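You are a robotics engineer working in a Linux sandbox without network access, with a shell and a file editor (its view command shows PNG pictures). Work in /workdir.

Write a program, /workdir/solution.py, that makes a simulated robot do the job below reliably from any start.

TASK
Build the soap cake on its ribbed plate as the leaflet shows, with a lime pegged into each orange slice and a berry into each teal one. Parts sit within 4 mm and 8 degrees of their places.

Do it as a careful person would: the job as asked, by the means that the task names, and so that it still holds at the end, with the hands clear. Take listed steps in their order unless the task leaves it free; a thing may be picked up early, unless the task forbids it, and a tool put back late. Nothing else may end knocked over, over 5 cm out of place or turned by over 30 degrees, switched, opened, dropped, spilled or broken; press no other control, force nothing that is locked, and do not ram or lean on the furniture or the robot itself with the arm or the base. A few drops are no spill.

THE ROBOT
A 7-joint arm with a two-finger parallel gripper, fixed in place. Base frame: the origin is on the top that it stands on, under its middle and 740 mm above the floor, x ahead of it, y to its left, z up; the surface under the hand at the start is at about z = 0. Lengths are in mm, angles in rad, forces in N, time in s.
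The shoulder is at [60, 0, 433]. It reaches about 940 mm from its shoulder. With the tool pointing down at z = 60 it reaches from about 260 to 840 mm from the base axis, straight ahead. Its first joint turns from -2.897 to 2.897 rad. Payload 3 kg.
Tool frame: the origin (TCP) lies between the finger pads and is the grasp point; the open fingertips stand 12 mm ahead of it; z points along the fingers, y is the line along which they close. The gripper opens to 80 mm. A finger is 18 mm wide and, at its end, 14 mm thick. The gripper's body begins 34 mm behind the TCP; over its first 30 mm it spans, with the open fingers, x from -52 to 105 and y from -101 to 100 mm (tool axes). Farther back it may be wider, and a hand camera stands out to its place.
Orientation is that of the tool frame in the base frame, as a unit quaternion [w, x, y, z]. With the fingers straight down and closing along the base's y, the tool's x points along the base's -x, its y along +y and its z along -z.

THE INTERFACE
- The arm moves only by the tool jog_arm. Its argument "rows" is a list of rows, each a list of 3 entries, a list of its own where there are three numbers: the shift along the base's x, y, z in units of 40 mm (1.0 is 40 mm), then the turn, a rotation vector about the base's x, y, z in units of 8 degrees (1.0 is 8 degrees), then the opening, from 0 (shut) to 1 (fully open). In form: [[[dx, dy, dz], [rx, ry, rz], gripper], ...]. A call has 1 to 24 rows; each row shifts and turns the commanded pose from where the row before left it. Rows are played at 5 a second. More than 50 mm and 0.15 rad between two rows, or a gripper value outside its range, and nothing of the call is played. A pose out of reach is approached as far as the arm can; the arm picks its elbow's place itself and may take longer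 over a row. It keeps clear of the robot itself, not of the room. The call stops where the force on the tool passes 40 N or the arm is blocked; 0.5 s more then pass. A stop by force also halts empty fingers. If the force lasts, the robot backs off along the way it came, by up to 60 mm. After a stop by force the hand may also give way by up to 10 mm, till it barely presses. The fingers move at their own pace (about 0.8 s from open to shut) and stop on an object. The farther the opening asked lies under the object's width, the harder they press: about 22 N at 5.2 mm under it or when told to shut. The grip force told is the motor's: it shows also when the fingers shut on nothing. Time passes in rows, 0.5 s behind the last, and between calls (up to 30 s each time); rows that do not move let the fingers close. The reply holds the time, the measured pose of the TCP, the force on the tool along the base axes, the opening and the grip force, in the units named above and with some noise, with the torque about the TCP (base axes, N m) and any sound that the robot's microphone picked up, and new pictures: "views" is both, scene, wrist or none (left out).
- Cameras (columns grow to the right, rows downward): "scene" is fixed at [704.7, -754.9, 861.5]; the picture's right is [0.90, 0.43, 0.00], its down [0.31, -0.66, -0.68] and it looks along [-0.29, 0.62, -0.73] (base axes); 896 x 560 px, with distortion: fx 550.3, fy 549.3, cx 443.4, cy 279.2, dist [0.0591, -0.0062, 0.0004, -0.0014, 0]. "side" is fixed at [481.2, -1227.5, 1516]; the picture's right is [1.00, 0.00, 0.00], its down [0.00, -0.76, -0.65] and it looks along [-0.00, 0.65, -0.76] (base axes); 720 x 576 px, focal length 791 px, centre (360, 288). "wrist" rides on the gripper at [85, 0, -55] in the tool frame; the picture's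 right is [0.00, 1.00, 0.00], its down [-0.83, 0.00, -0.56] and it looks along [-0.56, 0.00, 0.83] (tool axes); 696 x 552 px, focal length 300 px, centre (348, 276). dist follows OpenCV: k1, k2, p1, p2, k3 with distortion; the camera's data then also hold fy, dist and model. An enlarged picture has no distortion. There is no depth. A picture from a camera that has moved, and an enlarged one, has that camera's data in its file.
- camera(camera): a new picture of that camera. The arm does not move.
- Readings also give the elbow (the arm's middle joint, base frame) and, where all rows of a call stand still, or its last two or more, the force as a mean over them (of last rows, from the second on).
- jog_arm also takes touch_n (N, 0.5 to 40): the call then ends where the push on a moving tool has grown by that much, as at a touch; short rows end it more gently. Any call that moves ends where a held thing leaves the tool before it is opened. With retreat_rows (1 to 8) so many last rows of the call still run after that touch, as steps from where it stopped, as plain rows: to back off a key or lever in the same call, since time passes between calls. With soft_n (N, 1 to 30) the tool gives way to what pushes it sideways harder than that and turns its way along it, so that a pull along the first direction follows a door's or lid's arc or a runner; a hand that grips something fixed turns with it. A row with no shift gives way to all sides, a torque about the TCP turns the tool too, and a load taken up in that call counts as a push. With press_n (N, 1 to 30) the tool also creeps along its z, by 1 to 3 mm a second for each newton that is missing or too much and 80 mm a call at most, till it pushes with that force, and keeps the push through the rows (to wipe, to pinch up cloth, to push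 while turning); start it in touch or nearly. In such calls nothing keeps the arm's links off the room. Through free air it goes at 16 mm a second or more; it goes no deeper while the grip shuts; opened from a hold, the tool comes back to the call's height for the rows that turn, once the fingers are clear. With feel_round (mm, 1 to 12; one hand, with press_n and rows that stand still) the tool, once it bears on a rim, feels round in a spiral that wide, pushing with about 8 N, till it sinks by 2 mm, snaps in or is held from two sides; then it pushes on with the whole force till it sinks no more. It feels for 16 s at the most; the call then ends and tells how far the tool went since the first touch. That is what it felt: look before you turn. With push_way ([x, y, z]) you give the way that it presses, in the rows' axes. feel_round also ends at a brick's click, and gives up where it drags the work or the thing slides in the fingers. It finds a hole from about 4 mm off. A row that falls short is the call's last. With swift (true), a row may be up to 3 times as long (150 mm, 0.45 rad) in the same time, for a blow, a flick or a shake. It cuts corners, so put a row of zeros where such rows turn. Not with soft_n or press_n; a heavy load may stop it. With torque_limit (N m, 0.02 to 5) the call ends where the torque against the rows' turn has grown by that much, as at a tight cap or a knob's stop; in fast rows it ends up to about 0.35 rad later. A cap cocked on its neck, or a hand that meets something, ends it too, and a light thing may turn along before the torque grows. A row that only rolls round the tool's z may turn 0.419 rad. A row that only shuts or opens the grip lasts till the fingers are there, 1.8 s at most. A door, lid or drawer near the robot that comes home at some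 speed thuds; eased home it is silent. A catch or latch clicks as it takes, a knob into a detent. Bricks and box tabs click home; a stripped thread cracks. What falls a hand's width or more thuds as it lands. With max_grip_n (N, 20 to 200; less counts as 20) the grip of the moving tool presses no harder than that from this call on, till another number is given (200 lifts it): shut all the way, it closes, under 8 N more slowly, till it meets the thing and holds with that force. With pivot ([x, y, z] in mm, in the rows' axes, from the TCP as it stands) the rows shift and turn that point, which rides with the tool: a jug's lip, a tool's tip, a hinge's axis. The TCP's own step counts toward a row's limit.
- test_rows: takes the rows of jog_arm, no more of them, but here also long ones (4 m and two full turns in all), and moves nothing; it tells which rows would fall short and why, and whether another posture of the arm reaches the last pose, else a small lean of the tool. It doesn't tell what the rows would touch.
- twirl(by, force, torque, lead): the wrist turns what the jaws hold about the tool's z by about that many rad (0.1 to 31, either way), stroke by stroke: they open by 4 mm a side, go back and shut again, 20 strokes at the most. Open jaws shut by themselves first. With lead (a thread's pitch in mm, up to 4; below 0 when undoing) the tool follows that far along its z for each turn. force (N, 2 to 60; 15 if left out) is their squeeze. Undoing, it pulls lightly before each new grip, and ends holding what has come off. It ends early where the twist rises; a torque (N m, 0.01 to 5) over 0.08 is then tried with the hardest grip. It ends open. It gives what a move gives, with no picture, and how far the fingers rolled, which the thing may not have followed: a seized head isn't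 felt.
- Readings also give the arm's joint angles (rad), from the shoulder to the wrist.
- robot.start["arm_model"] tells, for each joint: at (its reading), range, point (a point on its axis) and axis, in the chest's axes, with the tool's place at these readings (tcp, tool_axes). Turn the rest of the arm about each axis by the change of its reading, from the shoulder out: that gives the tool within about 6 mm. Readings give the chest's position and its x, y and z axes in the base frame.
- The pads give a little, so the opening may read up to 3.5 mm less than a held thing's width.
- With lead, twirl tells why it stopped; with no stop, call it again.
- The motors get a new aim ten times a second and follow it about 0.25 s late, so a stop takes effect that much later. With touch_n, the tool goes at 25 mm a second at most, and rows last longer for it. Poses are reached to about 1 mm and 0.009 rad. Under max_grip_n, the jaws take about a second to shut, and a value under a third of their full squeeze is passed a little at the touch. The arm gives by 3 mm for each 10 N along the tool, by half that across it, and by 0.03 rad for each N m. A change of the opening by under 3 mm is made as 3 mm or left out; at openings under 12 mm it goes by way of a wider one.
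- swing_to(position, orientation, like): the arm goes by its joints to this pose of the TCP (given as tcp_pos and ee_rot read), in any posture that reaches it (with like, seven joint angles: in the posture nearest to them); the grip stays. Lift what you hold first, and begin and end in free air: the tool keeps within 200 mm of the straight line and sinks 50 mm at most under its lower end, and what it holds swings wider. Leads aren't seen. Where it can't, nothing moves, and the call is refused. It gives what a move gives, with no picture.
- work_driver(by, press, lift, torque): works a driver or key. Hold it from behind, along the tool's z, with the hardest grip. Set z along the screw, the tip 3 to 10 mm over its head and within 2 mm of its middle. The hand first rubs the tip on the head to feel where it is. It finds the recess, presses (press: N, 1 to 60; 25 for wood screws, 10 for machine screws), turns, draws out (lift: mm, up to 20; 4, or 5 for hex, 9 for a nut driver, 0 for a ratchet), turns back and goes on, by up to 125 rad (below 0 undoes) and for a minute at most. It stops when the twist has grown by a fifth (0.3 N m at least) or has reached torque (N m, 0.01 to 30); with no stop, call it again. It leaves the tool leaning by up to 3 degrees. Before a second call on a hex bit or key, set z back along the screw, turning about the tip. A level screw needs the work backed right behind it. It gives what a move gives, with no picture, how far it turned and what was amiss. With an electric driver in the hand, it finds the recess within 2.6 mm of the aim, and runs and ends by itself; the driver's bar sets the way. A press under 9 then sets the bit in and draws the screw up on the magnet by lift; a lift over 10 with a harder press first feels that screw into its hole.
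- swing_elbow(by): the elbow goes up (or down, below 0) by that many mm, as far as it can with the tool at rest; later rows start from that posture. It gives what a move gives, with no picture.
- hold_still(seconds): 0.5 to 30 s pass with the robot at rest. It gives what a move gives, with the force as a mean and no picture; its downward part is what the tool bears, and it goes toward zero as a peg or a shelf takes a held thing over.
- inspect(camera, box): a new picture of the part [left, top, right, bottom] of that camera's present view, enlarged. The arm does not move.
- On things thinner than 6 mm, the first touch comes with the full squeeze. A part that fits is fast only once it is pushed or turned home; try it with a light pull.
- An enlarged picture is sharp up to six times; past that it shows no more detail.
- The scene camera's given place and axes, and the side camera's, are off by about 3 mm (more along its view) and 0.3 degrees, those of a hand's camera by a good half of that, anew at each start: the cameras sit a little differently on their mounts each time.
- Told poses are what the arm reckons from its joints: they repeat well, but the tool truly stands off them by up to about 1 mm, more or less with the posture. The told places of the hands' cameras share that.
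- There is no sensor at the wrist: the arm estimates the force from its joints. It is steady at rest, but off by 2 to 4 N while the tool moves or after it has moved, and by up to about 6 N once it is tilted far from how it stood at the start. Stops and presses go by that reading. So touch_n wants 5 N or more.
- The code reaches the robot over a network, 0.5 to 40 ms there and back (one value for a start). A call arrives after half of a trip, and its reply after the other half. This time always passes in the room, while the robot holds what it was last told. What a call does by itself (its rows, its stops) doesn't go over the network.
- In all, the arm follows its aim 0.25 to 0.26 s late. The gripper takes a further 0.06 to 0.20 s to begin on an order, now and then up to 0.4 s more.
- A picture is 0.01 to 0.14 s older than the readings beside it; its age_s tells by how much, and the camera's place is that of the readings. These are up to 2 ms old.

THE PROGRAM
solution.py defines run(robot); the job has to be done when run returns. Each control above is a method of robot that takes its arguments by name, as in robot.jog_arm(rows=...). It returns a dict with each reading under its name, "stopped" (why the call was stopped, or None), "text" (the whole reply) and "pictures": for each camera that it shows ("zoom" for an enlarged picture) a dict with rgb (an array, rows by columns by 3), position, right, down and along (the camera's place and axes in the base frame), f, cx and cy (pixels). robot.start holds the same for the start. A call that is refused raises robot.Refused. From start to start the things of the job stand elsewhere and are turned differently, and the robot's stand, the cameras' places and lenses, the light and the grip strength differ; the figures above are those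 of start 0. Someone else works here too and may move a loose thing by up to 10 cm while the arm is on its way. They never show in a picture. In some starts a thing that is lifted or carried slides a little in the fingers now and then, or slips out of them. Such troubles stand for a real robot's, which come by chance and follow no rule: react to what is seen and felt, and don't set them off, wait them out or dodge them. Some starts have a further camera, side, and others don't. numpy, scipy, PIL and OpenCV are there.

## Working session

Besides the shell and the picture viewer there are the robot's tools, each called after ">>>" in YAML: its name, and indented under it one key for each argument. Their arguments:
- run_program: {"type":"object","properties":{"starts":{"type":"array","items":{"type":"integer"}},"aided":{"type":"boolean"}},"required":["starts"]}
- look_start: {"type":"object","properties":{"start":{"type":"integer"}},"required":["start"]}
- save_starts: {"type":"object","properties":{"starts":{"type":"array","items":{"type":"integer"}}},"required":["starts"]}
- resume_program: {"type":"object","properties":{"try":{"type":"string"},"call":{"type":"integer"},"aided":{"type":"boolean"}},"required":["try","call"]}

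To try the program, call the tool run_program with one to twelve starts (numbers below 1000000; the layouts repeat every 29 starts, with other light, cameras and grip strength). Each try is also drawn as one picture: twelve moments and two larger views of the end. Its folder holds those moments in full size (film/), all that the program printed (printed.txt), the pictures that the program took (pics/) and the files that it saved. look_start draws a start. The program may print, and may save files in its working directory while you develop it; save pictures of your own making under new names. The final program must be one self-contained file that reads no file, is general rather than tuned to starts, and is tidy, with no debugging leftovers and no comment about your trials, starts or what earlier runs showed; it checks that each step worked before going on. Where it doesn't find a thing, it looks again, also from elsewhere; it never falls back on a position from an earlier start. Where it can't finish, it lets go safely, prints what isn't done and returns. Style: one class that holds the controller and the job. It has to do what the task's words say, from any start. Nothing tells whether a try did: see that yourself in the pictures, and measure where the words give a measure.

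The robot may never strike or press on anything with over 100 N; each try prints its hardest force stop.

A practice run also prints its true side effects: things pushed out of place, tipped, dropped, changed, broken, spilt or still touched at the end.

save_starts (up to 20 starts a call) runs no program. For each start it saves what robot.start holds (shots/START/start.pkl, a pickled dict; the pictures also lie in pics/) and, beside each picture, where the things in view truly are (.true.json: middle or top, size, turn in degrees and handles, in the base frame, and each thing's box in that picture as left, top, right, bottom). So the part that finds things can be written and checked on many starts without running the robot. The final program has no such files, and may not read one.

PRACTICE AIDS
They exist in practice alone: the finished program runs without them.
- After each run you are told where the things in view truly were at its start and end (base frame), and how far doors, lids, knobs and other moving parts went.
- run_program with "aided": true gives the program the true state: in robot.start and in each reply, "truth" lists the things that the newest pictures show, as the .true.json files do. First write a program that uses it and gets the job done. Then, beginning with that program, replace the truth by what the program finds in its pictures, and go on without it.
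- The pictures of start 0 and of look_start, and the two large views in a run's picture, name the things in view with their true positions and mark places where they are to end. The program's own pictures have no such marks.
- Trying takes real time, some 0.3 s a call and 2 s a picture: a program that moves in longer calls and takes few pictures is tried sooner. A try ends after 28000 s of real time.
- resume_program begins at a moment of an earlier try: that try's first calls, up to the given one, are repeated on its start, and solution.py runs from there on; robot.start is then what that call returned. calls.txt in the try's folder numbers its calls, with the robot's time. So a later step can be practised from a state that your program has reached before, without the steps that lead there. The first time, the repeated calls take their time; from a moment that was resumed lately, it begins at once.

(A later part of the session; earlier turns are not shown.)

```bash
cd /workdir; ls runs | tail -8; wc -l src/*.py tmp/dev_run.py; cat runs/013_start9/log.txt | head -80
```

```text
012_start27
012_start28
012_start6
012_start7
013_start0
013_start12
013_start7
013_start9
  246 src/1_base.py
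  418 src/2_vision.py
  127 src/3_plan.py
  203 src/4_grasp.py
  240 src/5_robot.py
  265 src/6_job.py
    3 src/9_run.py
   74 tmp/dev_run.py
 1576 total
   135   rec orange [392.2 422.1  19.7] t0 h-123 sup 0.82 n5 #1
   135   rec orange [731.  308.7  29.4] t0 h135 sup 0.86 n3 #2
   135   rec orange [603.5 181.4  29.4] t0 h135 sup 0.85 n3 #3
   135   rec orange [696.3 208.8  29.7] t0 h-66 sup 0.93 n3 #4
   135   rec teal [546.8 238.3  29.1] t0 h-96 sup 0.71 n3 #5
   135   rec teal [586.9 -28.6  28.9] t0 h158 sup 0.80 n3 #6
   135   rec teal [697.8 465.2  26.5] t15 h65 sup 0.70 n5 #7
   135   rec teal [829.3 153.3  29.5] t0 h178 sup 0.74 n3 #8
   135   rec core [847.2 313.9  36.3] t19 h45 sup 0.79 n3 #9
   135   rec lime [342.2 159.2  15.1] t0 h139 sup 1.04 n3 #10
   135   rec lime [409.  -43.3  25.2] t0 h-115 sup 0.98 n3 #11
   135   rec lime [527.  -75.1  25.2] t0 h75 sup 1.01 n3 #12
   135   rec lime [ 226.2 -150.5   24.5] t0 h76 sup 1.01 n5 #13
   135   rec berry [469.1 -85.1  25.4] t0 h-2 sup 0.98 n3 #14
   135   rec berry [ 454.3 -169.    25.3] t0 h-1 sup 0.97 n3 #15
   135   rec berry [ 398.3 -261.6   25.6] t0 h-2 sup 0.93 n3 #16
   135   rec berry [281.1 112.5  15.7] t0 h-2 sup 0.89 n4 #17
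   135   rec cream [ 418.9 -218.6   30.7] t0 h-0 sup 0.93 n3 #18
   135 survey 18 plate [466.1  85.8] corr [-1.5  3.4  0.3] gains [0.9 0.9 1. ]
   135 PICK orange [731.  308.7  29.4] t0 h135 cost 0.1 w53/79 [731. 309.  37.] lean 0 cam -0 sl -0 -> [506. 125.  25.] 0s #19 call 145
   146 ### Setback: the arm finds no way: it found no way there; nothing moved.
   146 PICK orange [731.  308.7  29.4] t0 h135 cost 0.1 w53/79 [731. 309.  37.] lean 0 cam -0 sl -0 -> [506. 125.  25.] 0s #20 call 147
   147 ### Setback: the arm finds no way: it found no way there; nothing moved.
   147 PICK orange [731.  308.7  29.4] t0 h135 cost 0.1 w53/79 [731. 309.  37.] lean 0 cam -0 sl -0 -> [506. 125.  25.] 0s #21 call 149
   148 ### Setback: the arm finds no way: it found no way there; nothing moved.
   148 PICK orange [731.  308.7  29.4] t0 h135 cost 0.1 w53/79 [731. 309.  37.] lean 0 cam -0 sl -0 -> [506. 125.  25.] 0s #22 call 151
   150 ### Setback: the arm finds no way: it found no way there; nothing moved.
   150 PICK orange [731.  308.7  29.4] t0 h135 cost 0.1 w53/79 [731. 309.  37.] lean 0 cam -0 sl -0 -> [506. 125.  25.] 0s #23 call 153
   151 ### Setback: the arm finds no way: it found no way there; nothing moved.
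   151 PICK orange [731.  308.7  29.4] t0 h135 cost 0.1 w53/79 [731. 309.  37.] lean 0 cam -0 sl -0 -> [506. 125.  25.] 0s #24 call 155
   152 ### Setback: the arm finds no way: it found no way there; nothing moved.
   152 PICK orange [731.  308.7  29.4] t0 h135 cost 0.1 w53/79 [731. 309.  37.] lean 0 cam -0 sl -0 -> [506. 125.  25.] 0s #25 call 157
   153 ### Setback: the arm finds no way: it found no way there; nothing moved.
   153 PICK orange [731.  308.7  29.4] t0 h135 cost 0.1 w53/79 [731. 309.  37.] lean 0 cam -0 sl -0 -> [506. 125.  25.] 0s #26 call 159
   154 ### Setback: the arm finds no way: it found no way there; nothing moved.
   154 PICK orange [731.  308.7  29.4] t0 h135 cost 0.1 w53/79 [731. 309.  37.] lean 0 cam -0 sl -0 -> [506. 125.  25.] 0s #27 call 161
   156 ### Setback: the arm finds no way: it found no way there; nothing moved.
   156 PICK orange [731.  308.7  29.4] t0 h135 cost 0.1 w53/79 [731. 309.  37.] lean 0 cam -0 sl -0 -> [506. 125.  25.] 0s #28 call 163
   157 ### Setback: the arm finds no way: it found no way there; nothing moved.
   157 PICK orange [731.  308.7  29.4] t0 h135 cost 0.1 w53/79 [731. 309.  37.] lean 0 cam -0 sl -0 -> [506. 125.  25.] 0s #29 call 165
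   158 ### Setback: the arm finds no way: it found no way there; nothing moved.
   158 PICK orange [731.  308.7  29.4] t0 h135 cost 0.1 w53/79 [731. 309.  37.] lean 0 cam -0 sl -0 -> [506. 125.  25.] 0s #30 call 167
   159 ### Setback: the arm finds no way: it found no way there; nothing moved.
   159 PICK orange [731.  308.7  29.4] t0 h135 cost 0.1 w53/79 [731. 309.  37.] lean 0 cam -0 sl -0 -> [506. 125.  25.] 0s #31 call 169
   161 ### Setback: the arm finds no way: it found no way there; nothing moved.
   161 PICK orange [731.  308.7  29.4] t0 h135 cost 0.1 w53/79 [731. 309.  37.] lean 0 cam -0 sl -0 -> [506. 125.  25.] 0s #32 call 171
   162 ### Setback: the arm finds no way: it found no way there; nothing moved.
   162 PICK orange [731.  308.7  29.4] t0 h135 cost 0.1 w53/79 [731. 309.  37.] lean 0 cam -0 sl -0 -> [506. 125.  25.] 0s #33 call 173
   163 ### Setback: the arm finds no way: it found no way there; nothing moved.
   163 PICK orange [731.  308.7  29.4] t0 h135 cost 0.1 w53/79 [731. 309.  37.] lean 0 cam -0 sl -0 -> [506. 125.  25.] 0s #34 call 175
   164 ### Setback: the arm finds no way: it found no way there; nothing moved.
   164 PICK orange [731.  308.7  29.4] t0 h135 cost 0.1 w53/79 [731. 309.  37.] lean 0 cam -0 sl -0 -> [506. 125.  25.] 0s #35 call 177
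   166 ### Setback: the arm finds no way: it found no way there; nothing moved.
   166 PICK orange [731.  308.7  29.4] t0 h135 cost 0.1 w53/79 [731. 309.  37.] lean 0 cam -0 sl -0 -> [506. 125.  25.] 0s #36 call 179
   167 ### Setback: the arm finds no way: it found no way there; nothing moved.
   167 PICK orange [731.  308.7  29.4] t0 h135 cost 0.1 w53/79 [731. 309.  37.] lean 0 cam -0 sl -0 -> [506. 125.  25.] 0s #37 call 181
   168 ### Setback: the arm finds no way: it found no way there; nothing moved.
   168 PICK orange [731.  308.7  29.4] t0 h135 cost 0.1 w53/79 [731. 309.  37.] lean 0 cam -0 sl -0 -> [506. 125.  25.] 0s #38 call 183
   169 ### Setback: the arm finds no way: it found no way there; nothing moved.
   169 PICK orange [731.  308.7  29.4] t0 h135 cost 0.1 w53/79 [731. 309.  37.] lean 0 cam -0 sl -0 -> [506. 125.  25.] 0s #39 call 185
   170 ### Setback: the arm finds no way: it found no way there; nothing moved.
   170 PICK orange [731.  308.7  29.4] t0 h135 cost 0.1 w53/79 [731. 309.  37.] lean 0 cam -0 sl -0 -> [506. 125.  25.] 0s #40 call 187
   172 ### Setback: the arm finds no way: it found no way there; nothing moved.
   172 PICK orange [731.  308.7  29.4] t0 h135 cost 0.1 w53/79 [731. 309.  37.] lean 0 cam -0 sl -0 -> [506. 125.  25.] 0s #41 call 189
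   173 ### Setback: the arm finds no way: it found no way there; nothing moved.
   173 PICK orange [731.  308.7  29.4] t0 h135 cost 0.1 w53/79 [731. 309.  37.] lean 0 cam -0 sl -0 -> [506. 125.  25.] 0s #42 call 191
   174 ### Setback: the arm finds no way: it found no way there; nothing moved.
   174 PICK orange [731.  308.7  29.4] t0 h135 cost 0.1 w53/79 [731. 309.  37.] lean 0 cam -0 sl -0 -> [506. 125.  25.] 0s #43 call 193
   175 ### Setback: the arm finds no way: it found no way there; nothing moved.
   175 PICK orange [731.  308.7  29.4] t0 h135 cost 0.1 w53/79 [731. 309.  37.] lean 0 cam -0 sl -0 -> [506. 125.  25.] 0s #44 call 195
   177 ### Setback: the arm finds no way: it found no way there; nothing moved.
   177 ### Not done: ['orange', 'orange', 'orange', 'orange', 'teal', 'teal', 'teal', 'teal', 'core', 'lime', 'lime', 'lime', 'lime', 'berry', 'berry', 'berry', 'berry', 'cream']
```

```bash
cd /workdir; cat src/1_base.py src/5_robot.py
```

```text
"""Builds the soap cake: slices round the plate, the core in the middle, limes, berries and cream pegged on top.

The hand camera finds every part by fitting its known shape to coloured outlines. Grasps and moves are
planned against a height map of the table. Lengths are in mm, angles in rad, poses are 4 x 4 matrices.
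"""
from itertools import chain
from types import SimpleNamespace as Record

import cv2
import numpy as np
from scipy.optimize import least_squares
from scipy.spatial import ConvexHull
from scipy.spatial.transform import Rotation

X, Y, Z = np.eye(3)
DEG = np.pi / 180


# ---------------------------------------------------------------- geometry

def shift(vector):
    """Pose (or stack of poses) that only moves."""
    vector = np.asarray(vector, float)
    result = np.tile(np.eye(4), vector.shape[:-1] + (1, 1))
    result[..., :3, 3] = vector
    return result


def turn(axis, angle=1.0):
    """Pose (or stack of poses) that only turns."""
    vector = np.asarray(angle, float)[..., None] * axis
    result = np.tile(np.eye(4), vector.shape[:-1] + (1, 1))
    result[..., :3, :3] = Rotation.from_rotvec(vector.reshape(-1, 3)).as_matrix().reshape(vector.shape + (3,))
    return result


def frame(x, y, z, origin):
    result = shift(origin)
    u, _, v = np.linalg.svd(np.array([x, y, z], float).T)
    result[:3, :3] = u @ v
    return result


def carry(pose, points):
    """Points given in a pose's axes, in the axes that the pose is given in."""
    points = np.asarray(points, float)
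    if points.ndim == 1:
        return pose[..., :3, :3] @ points + pose[..., :3, 3]
    return points @ np.swapaxes(pose[..., :3, :3], -1, -2) + pose[..., None, :3, 3]


def turn_between(start, end):
    return Rotation.from_matrix(end[:3, :3] @ start[:3, :3].T).as_rotvec()


def tilt(pose):
    return np.arccos(np.clip(pose[..., 2, 2], -1, 1))


def length(vector):
    return np.linalg.norm(vector, axis=-1)


def unit(vector):
    return vector / (length(vector)[..., None] + 1e-12)


def steps(count):
    return np.arange(count) * 2 * np.pi / count


def ring(radius, z, count):
    return np.c_[radius * np.cos(steps(count)), radius * np.sin(steps(count)), np.full(count, z)]


def lathe(profile, count=24):
    return np.concatenate([ring(radius, z, count) for radius, z in profile])


def lattice(*axes):
    return np.stack(np.meshgrid(*axes, indexing="ij"), -1).reshape(-1, len(axes)).astype(float)


def skin(box, spacing):
    """Points on the faces of a box, given as its ranges along x, y and z."""
    points = lattice(*[np.linspace(low, high, int(np.ceil((high - low) / spacing)) + 1) for low, high in box])
    return points[(np.isclose(points, points.min(0)) | np.isclose(points, points.max(0))).any(1)]


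# ---------------------------------------------------------------- the things

MAT_SIZE, MAT_TOP = (836, 330), 9.0
BOARD_SIZE, BOARD_TOP = (205, 162), 25.0
PLATE_FLOOR, RIB_TOP = 25.0, 27.7
SLICE_HEIGHT, SLICE_RADIUS, SLICE_HOLE = 40.0, 56.0, 2.6
CORE_HEIGHT, CORE_RADIUS = 57.7, 27.15
PEG_LENGTH, HOLE_RADIUS = 12.0, 3.7
RECIPE = ("orange", "teal", "core", "lime", "berry", "cream")
SLICES, TOPPINGS, ROUND = ("orange", "teal"), ("lime", "berry", "cream"), ("core", "berry", "cream")


def slice_shape():
    angles = np.linspace(-1, 1, 9) * np.arcsin(29.5 / 80.5)
    rim = np.r_[[[-26.4, -10.05], [-26.4, 10.05]], np.c_[80.5 * np.cos(angles) - 54.25, 80.5 * np.sin(angles)]]
    return [np.concatenate([np.c_[rim, np.full(len(rim), z)] for z in (0.2, SLICE_HEIGHT - 0.2)])]


def lime_shape():
    a = np.linspace(0, np.pi, 21)
    faces = [np.c_[side * (0.1 + 6.35 * np.sin(a) ** 1.16), 23.05 * np.cos(a), 12.6 + height * np.sin(a)]
             for side, height in ((-1, 19.05), (0, 19.65), (1, 19.05))]
    return [np.concatenate(faces), lathe([(7.2, 12.4), (7.2, 14.3)], 16), peg_shape(2.75)]


def peg_shape(radius):
    return lathe([(radius - 0.8, 0.1), (radius, 1.3), (radius, 13)], 12)


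# A shape is a list of convex pieces. Its origin is under its middle; a slice's x points to its wide end.
SHAPES = {
    "orange": slice_shape(),
    "teal": slice_shape(),
    "core": [lathe([(CORE_RADIUS, 0.2), (CORE_RADIUS, CORE_HEIGHT - 0.2)], 48)],
    "lime": lime_shape(),
    "berry": [lathe([(4.7, 11.6), (7.4, 13.1), (9.6, 15.6), (9.9, 19.6), (9.9, 24.1), (9.2, 28.1), (5.5, 33.1)]),
              peg_shape(2.5)],
    "cream": [lathe([(13.3, 12), (15.3, 14), (16.5, 17), (16.4, 21), (12.7, 29), (0.5, 43)]), peg_shape(2.7)],
    "plate": [lathe([(93.8, 27.1), (93.8, 29.3)], 64)],
}
CORNERS = {kind: np.concatenate(pieces) for kind, pieces in SHAPES.items()}
MIDDLE = {kind: (points.min(0) + points.max(0)) / 2 for kind, points in CORNERS.items()}
REACH = {kind: length(CORNERS[kind] - MIDDLE[kind]).max() for kind in SHAPES}
HOLES = {"orange": (SLICE_HOLE, 0, SLICE_HEIGHT), "teal": (SLICE_HOLE, 0, SLICE_HEIGHT), "core": (0, 0, CORE_HEIGHT)}
# The ways in which a kind can rest on a flat top, upright first.
SLICE_RESTS = [np.eye(4), turn(Y, 90 * DEG), turn(Y, -90 * DEG), turn(X, 90 * DEG) @ turn(Z, 22.5 * DEG)]
RESTS = {
    "orange": SLICE_RESTS,
    "teal": SLICE_RESTS,
    "core": [np.eye(4), turn(Y, 90 * DEG)],
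    "lime": [np.eye(4), turn(Y, 92 * DEG), turn(Y, 125 * DEG), turn(Y, np.pi)],
    "berry": [np.eye(4), turn(Y, 65 * DEG), turn(Y, 90 * DEG), turn(Y, np.pi)],
    "cream": [np.eye(4), turn(Y, 48 * DEG), turn(Y, 128 * DEG)],
}
# Hue from and to (degrees), saturation from and to, least brightness; after white balance.
COLOURS = {
    "orange": (24, 42, 0.57, 1.1, 0.12),
    "teal": (158, 186, 0.36, 1.1, 0.07),
    "core": (325, 372, 0.17, 0.46, 0.2),
    "lime": (88, 148, 0.27, 1.1, 0.1),
    "berry": (335, 370, 0.47, 1.1, 0.08),
    "cream": (15, 75, 0.08, 0.34, 0.15),
    "wood": (24, 44, 0.24, 0.57, 0.2),
    "plate": (0, 360, -1, 0.15, 0.5),
}


def middle(kind, pose):
    return carry(pose, MIDDLE[kind])


def turned_in_place(kind, pose, vector):
    return shift(middle(kind, pose)) @ turn(vector) @ shift(-middle(kind, pose)) @ pose


def distance_between(kind, one, other):
    """The farthest that any point of a part moves from one pose to the other."""
    return length(carry(one, CORNERS[kind]) - carry(other, CORNERS[kind])).max()


# ---------------------------------------------------------------- the robot

SHOULDER = np.array([60.0, 0, 433])
LIMITS = np.array([[-2.862, 2.862], [-1.727, 1.727], [-2.862, 2.862], [0.105, 3.036],
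                   [-2.862, 2.862], [-0.575, 3.124], [-3.647, 2.076]])
STAND = ((-197, 148), (-128, 215), (0, 98))
PAD_MIDDLE = 3.5 * Z
# Boxes in the tool frame; a finger's y counts from its pad's face.
FINGER_BOXES = (((-9, 9), (0, 14), (-5, 12)), ((-10, 10), (3, 20), (-13, -5)), ((-10.5, 10.5), (7, 26), (-34, -13)))
BODY_BOXES = (((-19, 19), (-102, 102), (-50, -34)), ((-27, 27), (-102, 102), (-105, -50)),
              ((-52, -20), (-16, 16), (-80, -42)), ((76, 108), (-13, 13), (-79, -46)),
              ((25, 80), (-8, 8), (-98, -64)), ((-42, 42), (-88, 105), (-160, -105)))
FINGER_SKIN = np.concatenate([skin(box, 4.5) for box in FINGER_BOXES])
BODY_SKIN = np.concatenate([skin(box, 14) for box in BODY_BOXES])
BOWL = lathe([(np.cos(a), -np.sin(a)) for a in np.arange(0, 91, 15) * DEG], 20)


def finger_points(opening, stride=1):
    one = FINGER_SKIN[::stride] + Y * np.asarray(opening)[..., None, None] / 2
    return np.concatenate([one, one * [1, -1, 1]], -2)


def hand_points(width, load):
    """The hand and the points of its load, in the tool frame."""
    return np.concatenate([BODY_SKIN, finger_points(width, 3), np.reshape(load, (-1, 3))])


def arm_frames(joints):
    """The frames of the elbow, the wrist and the tool at these joint angles."""
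    q = np.moveaxis(np.asarray(joints, float), -1, 0)
    elbow = shift(SHOULDER) @ turn(Z, q[0]) @ turn(Y, q[1]) @ turn(Z, q[2]) @ shift([82.5, 0, 316]) @ turn(Y, q[3])
    wrist = elbow @ shift([-82.5, 0, 384]) @ turn(Z, q[4]) @ turn(Y, q[5])
    return elbow, wrist, wrist @ shift([-88, 0, 207]) @ turn(Z, q[6])


def arm_points(joints):
    """The undersides of balls that wrap the forearm and the wrist."""
    elbow, wrist, _ = arm_frames(joints)
    balls = [(carry(wrist, centre), radius) for centre, radius in
             (((0, 0, 0), 62), ((0, 75, 0), 55), ((0, -75, 0), 55), ((-88, 0, 0), 58), ((-88, 0, 50), 50))]
    balls += [(carry(elbow, (-82.5, 0, z)), 85) for z in (60, 170, 280)]
    return np.concatenate([centre[..., None, :] + radius * BOWL for centre, radius in balls], -2)


def postures(tool):
    """Joint angles that reach a tool pose, for many settings of the last joint."""
    q7 = np.linspace(LIMITS[6, 0], LIMITS[6, 1], 300)
    wrist = tool @ turn(Z, -q7) @ shift([88, 0, -207])
    span = np.einsum("nji,nj->ni", wrist[:, :3, :3], wrist[:, :3, 3] - SHOULDER)
    upper, lower = np.hypot(82.5, 316), np.hypot(82.5, 384)
    bend = ((span ** 2).sum(1) - upper ** 2 - lower ** 2) / (2 * upper * lower)
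    q4 = np.arccos(np.clip(bend, -1, 1)) + np.arctan2(82.5, 316) + np.arctan2(82.5, 384)
    across, along = 82.5 * np.cos(q4) - 316 * np.sin(q4) - 82.5, 82.5 * np.sin(q4) + 316 * np.cos(q4) + 384
    sine = -span[:, 1] / across
    valid = (np.abs(bend) < 0.9995) & (np.abs(sine) < 1)
    if not valid.any():
        return np.empty((0, 7))
    q7, wrist, span, q4, across, along, sine = (a[valid] for a in (q7, wrist, span, q4, across, along, sine))
    found = []
    for q5 in (np.arcsin(sine), np.copysign(np.pi, sine) - np.arcsin(sine)):
        q6 = np.arctan2(across * np.cos(q5), along) - np.arctan2(span[:, 0], span[:, 2])
        q6 = (q6 + 1.8) % (2 * np.pi) - 1.8
        top = wrist @ turn(Y, -q6) @ turn(Z, -q5) @ turn(Y, -q4)
        for side in (1, -1):
            found.append(np.c_[np.arctan2(side * top[:, 1, 2], side * top[:, 0, 2]), side * tilt(top),
                               np.arctan2(side * top[:, 2, 1], -side * top[:, 2, 0]), q4, q5, q6, q7])
    found = np.concatenate(found)
    return found[((found > LIMITS[:, 0] + 0.04) & (found < LIMITS[:, 1] - 0.04)).all(1)]


def awkwardness(joints):
    """Low for postures with the elbow up, the wrist unflipped and every joint away from its limits."""
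    room = np.minimum(joints - LIMITS[:, 0], LIMITS[:, 1] - joints)
    return (0.5 * joints[..., 2] ** 2 + 0.15 * joints[..., 4] ** 2 + 20 * (np.maximum(0, 0.3 - room) ** 2).sum(-1)
            + 8 * np.maximum(0, 0.9 - joints[..., 3]) ** 2)


# ---------------------------------------------------------------- the controller

class CakeBuilder:
    """Drives the arm and does the job. A RuntimeError is a setback: the step is given up and planned anew."""

    def __init__(self, robot):
        self.robot, self.reading = robot, robot.start
        self.command = 80.0
        self.gains, self.correction = 1.0, np.eye(4)
        self.mount = np.linalg.inv(self.tool) @ make_view(robot.start["pictures"]["wrist"]).told
        self.plate = self.mat = self.leaflet = self.furniture = self.load = None
        self.parts, self.slots, self.failed = [], [], []
        self.searches, self.inspected = 0, set()

    # ------------------------------------------------------------ moving

    @property
    def tool(self):
        w, x, y, z = self.reading["ee_rot"]
        return frame(*Rotation.from_quat([x, y, z, w]).as_matrix().T, self.reading["tcp_pos"])

    @property
    def joints(self):
        return np.array(self.reading["joint angles"])

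    def rest(self):
        self.reading = self.robot.hold_still(seconds=0.5)

        self.command = float(np.clip(opening, 0, 80))
        self.reading = self.robot.jog_arm(rows=[[[0, 0, 0], [0, 0, 0], self.command / 80]], max_grip_n=GRIP_FORCE)

    def rows_to(self, goal, step):
        move, twist = goal[:3, 3] - self.tool[:3, 3], turn_between(self.tool, goal)
        count = int(np.ceil(max(length(move) / step, length(twist) / 0.1, 1)))
        return [[(move / count / 40).tolist(), (twist / count / (8 * DEG)).tolist(), self.command / 80]] * count

    def glide(self, goal, step=30.0, **guard):
        """Moves straight to a pose by so many mm a row. False if the move was stopped on the way."""
        rows = self.rows_to(goal, step)
        for first in range(0, len(rows), 24):
            self.reading = self.robot.jog_arm(rows=rows[first:first + 24], **guard)
            if self.reading["stopped"]:
                return False
        return True

    def swing(self, joints):
        """Goes to a posture in short stretches, so that the arm keeps to the way that was checked."""
        start = self.joints
        count = int(np.ceil(max((np.abs(joints - start) / [1, 1, 1, 1, 1.3, 1.3, 2]).max(), 0.1)))
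        for waypoint in np.linspace(start, joints, count + 1)[1:]:
            tool = arm_frames(waypoint)[2]
            x, y, z, w = Rotation.from_matrix(tool[:3, :3]).as_quat()
            try:
                self.reading = self.robot.swing_to(position=tool[:3, 3].tolist(), orientation=[w, x, y, z],
                                                   like=waypoint.tolist())
            except self.robot.Refused as refusal:
                raise RuntimeError(f"the arm finds no way: {refusal}") from None
            if self.reading["stopped"]:
                raise RuntimeError(self.reading["stopped"])

    def ground(self, without=None, floor=0.0):
        """Height map of the furniture and the known parts, raised to a floor."""
        ground = Record(origin=self.furniture.origin, height=np.maximum(self.furniture.height, floor), grown={})
        for part in self.parts:
            if part is not without:
                for piece in SHAPES[part.kind]:
                    paint(ground, carry(part.pose, piece))
        return ground

    def carried_points(self):
        return hand_points(self.reading["width"], carry(self.load.hold, CORNERS[self.load.kind]) if self.load else [])

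    def travel(self, joints):
        """Rises clear of everything on the table, then swings to a posture by a way that stays clear."""
        ground, points = self.ground(floor=TRAVEL_FLOOR), self.carried_points()
        lift = TRAVEL_GAP - headroom(ground, carry(self.tool, points), TRAVEL_MARGIN)
        if lift > 3 and not self.glide(shift(Z * min(lift, 300)) @ self.tool):
            raise RuntimeError(self.reading["stopped"])
        way = find_way(ground, self.joints, joints, points)
        if way is None:
            raise RuntimeError("no clear way for the arm")
        for waypoint in way:
            self.swing(waypoint)

    # ------------------------------------------------------------ looking

    def view_of(self, reply, name):
        view = make_view(reply["pictures"][name], self.gains)
        view.camera, view.tool = view.told @ self.correction, view.told @ np.linalg.inv(self.mount)
        view.opening = self.reading["width"]
        return view

    def look(self):
        return self.view_of(self.robot.camera(camera="wrist"), "wrist")

    def zoom(self, place, half):
        """An enlarged view of so many mm round a place, or None if the place is out of the picture."""
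        wrist = self.robot.start["pictures"]["wrist"]
        size = np.array(wrist["rgb"].shape[1::-1])
        local = carry(np.linalg.inv(self.tool @ self.mount @ self.correction), place)
        pixel = local[:2] / max(local[2], 1) * wrist["f"] + [wrist["cx"], wrist["cy"]]
        if (pixel < 12).any() or (pixel > size - 12).any():
            return None
        reach = np.clip(wrist["f"] * half * length(local) / local[2] ** 2 / size[1], 1 / 12, 1 / 2) * size
        pixel = np.clip(pixel, reach, size - reach)
        box = np.r_[pixel - reach, pixel + reach].astype(int).tolist()
        return self.view_of(self.robot.inspect(camera="wrist", box=box), "zoom")

    def tour(self, target, count, distance, elevations=(45, 60, 75), spread=0.7):
        """Brings the camera to rest at up to count places round a target, spread apart, yielding at each."""
        ground, sight = self.ground(floor=TRAVEL_FLOOR), self.ground()
        azimuth, elevation, lean = lattice(steps(16), np.array(elevations) * DEG, (-0.3, 0, 0.3)).T
        cameras = (shift(target) @ turn(Z, azimuth) @ turn(Y, np.pi / 2 - elevation) @ shift(Z * distance)
                   @ turn(Y, -lean) @ turn(X, np.pi) @ turn(Z, np.pi / 2))
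        tools, ways = cameras @ np.linalg.inv(self.mount), unit(cameras[:, :3, 3] - target)
        costs = 0.5 * (np.pi - tilt(tools)) + 0.3 * np.abs(lean)
        costs += [0 if in_sight(sight, target, eye) else 3 for eye in cameras[:, :3, 3]]
        costs[headroom(ground, carry(tools, self.carried_points()[::3]), TRAVEL_MARGIN) < 2 * TRAVEL_GAP] = np.inf
        apart, failures = np.full(len(tools), spread), 0
        while count and failures < 4:
            turning = np.arccos(np.clip(((tools[:, :3, :3] * self.tool[:3, :3]).sum((1, 2)) - 1) / 2, -1, 1))
            total = costs - 3 * apart + 0.1 * turning + length(tools[:, :3, 3] - self.tool[:3, 3]) / 2000
            best = total.argmin()
            if not np.isfinite(total[best]):
                return
            costs[best], joints = np.inf, best_posture(ground, tools[best], self.joints)
            if joints is None or awkwardness(joints) > 2.5:
                continue
            try:
                self.travel(joints)
            except RuntimeError:
                failures += 1
                continue
            self.rest()
            yield
            apart, count = np.minimum(apart, np.arccos(np.clip(ways @ ways[best], -1, 1))), count - 1

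    # ------------------------------------------------------------ surveying the table

    def locate_plate(self):
        """The plate's rough place, from the fixed cameras and the hand's, which looks round if need be."""
        views = [make_view(picture) for picture in self.robot.start["pictures"].values()]
        self.furniture = blank_ground((0, 0), LEAFLET_TOP)
        centre = find_plate(views)
        for bearing in (0, 1, -1, 2, -2):
            if centre is None:
                for _ in self.tour(carry(turn(Z, bearing), 420 * X), 1, 480, (80,)):
                    centre = find_plate(views + [self.look()])
        if centre is None:
            raise RuntimeError("the plate is not to be seen")
        return centre

    def survey(self):
        """Finds the furniture, calibrates the hand camera on the plate and lays out the cake's places."""
        centre = self.locate_plate()
        wide, close = [], []
        for _ in self.tour(centre + Z * RIB_TOP, 4, 460, (68, 75), 0.6):
            wide.append(self.look())
            close.append(self.zoom(centre + Z * RIB_TOP, 130))
        centre = find_plate(wide) if len(wide) > 1 else None
        if centre is None:
            raise RuntimeError("the hand camera does not find the plate")
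        self.gains = 205 / plate_colour(close, centre)
        for view in wide + close:
            view.image = np.minimum(view.image * self.gains, 255).astype(np.uint8)
        self.correction, centre = calibrate(close, centre)
        self.map_furniture(wide, centre)
        close += [self.zoom(centre + Z * RIB_TOP, 110) for _ in self.tour(centre + Z * RIB_TOP, 3, 230, (55, 70), 1.1)]
        self.correction, centre = calibrate(close, centre)
        self.map_furniture(wide, centre)
        heading = rib_heading(close, centre)
        along_mat = np.arctan2(self.mat[1, 0], self.mat[0, 0])
        self.plate = shift(centre) @ turn(Z, heading + np.pi / 4 * np.round((along_mat - heading) / (np.pi / 4)))
        self.slots = cake_slots(self.plate)
        self.study(self.new_spots(wide, 0))

    def map_furniture(self, views, centre):
        """Puts the mat, the board, the plate, the leaflet and the wall behind it on the height map."""
        for view in views:
            view.camera = view.told @ self.correction
        dark = top_view(views, [-brightness(view) for view in views], centre, 560, 2, MAT_TOP)
        self.mat = find_rectangle(dark, MAT_SIZE, centre, 72)
        wood = top_view(views, [colour_mask(view, "wood") for view in views], centre, 560, 2, BOARD_TOP)
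        on_mat = (np.abs(carry(np.linalg.inv(self.mat), wood.plane)[..., :2]) < np.array(MAT_SIZE) / 2).all(-1)
        thickest = cv2.GaussianBlur(wood.value * on_mat, (0, 0), 25).argmax()
        board = find_rectangle(wood, BOARD_SIZE, wood.plane.reshape(-1, 3)[thickest] * [1, 1, 0], 48)
        self.leaflet, sheet = leaflet_pieces(views)
        self.furniture = blank_ground(centre, 0)
        for piece in sheet + [carry(self.mat, slab(MAT_SIZE, MAT_TOP)), carry(board, slab(BOARD_SIZE, BOARD_TOP))]:
            paint(self.furniture, piece)
        paint(self.furniture, centre + SHAPES["plate"][0])

    def known(self, kind):
        return [part for part in self.parts if part.kind == kind]

    def missing(self, kind):
        return sum(slot.kind == kind for slot in self.slots) - len(self.known(kind))

    def forget(self, part):
        self.parts = [other for other in self.parts if other is not part]

    def new_spots(self, views, spare):
        """Patches of the missing parts' colours that no known part accounts for."""
        spots = []
        for kind in filter(self.missing, RECIPE):
            places = find_spots([blanked(view, self.known(kind)) for view in views], kind, self.plate[:3, 3])
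            places = [place for place in places if length(place - SHOULDER) < 1000 and self.leaflet @ [*place, 1] > 4]
            spots += [Record(kind=kind, place=place, views=[]) for place in places[:self.missing(kind) + spare]]
        return spots

    def study(self, spots):
        """Takes enlarged views of spots from several sides and adds the parts recognised there."""
        pending = list(spots)
        while pending:
            first = min(pending, key=lambda spot: sum(min(length(spot.place - s.place), 250) for s in pending))
            sight = self.ground()
            for _ in self.tour(first.place, 3, 300):
                eye = (self.tool @ self.mount)[:3, 3]
                for spot in pending:
                    if spot is first or worth_a_view(spot, eye, sight):
                        view = self.zoom(spot.place, REACH[spot.kind] + 25)
                        if view and not behind_hand(view, spot.place + skin([(-15, 15)] * 3, 15)).any():
                            spot.views.append(view)
            pending = [spot for spot in pending if spot is not first and not well_seen(spot)]
        for spot in spots:
            if len(spot.views) > 1 and self.missing(spot.kind):
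                views = [blanked(view, self.known(spot.kind)) for view in spot.views]
                pose, support = recognise(views, spot.kind, spot.place)
                if support > 0.45:
                    self.parts.append(Record(kind=spot.kind, pose=pose))

    def search(self, place):
        """Looks round a place, from three sides, for the parts that are missing."""
        elevations = ((62, 76), (48, 62), (70, 85))[self.searches % 3]
        self.searches += 1
        views = [self.look() for _ in self.tour(place * [1, 1, 0] + 25 * Z, 3, 400, elevations, 0.6)]
        if len(views) > 1:
            self.study(self.new_spots(views, 1))
```

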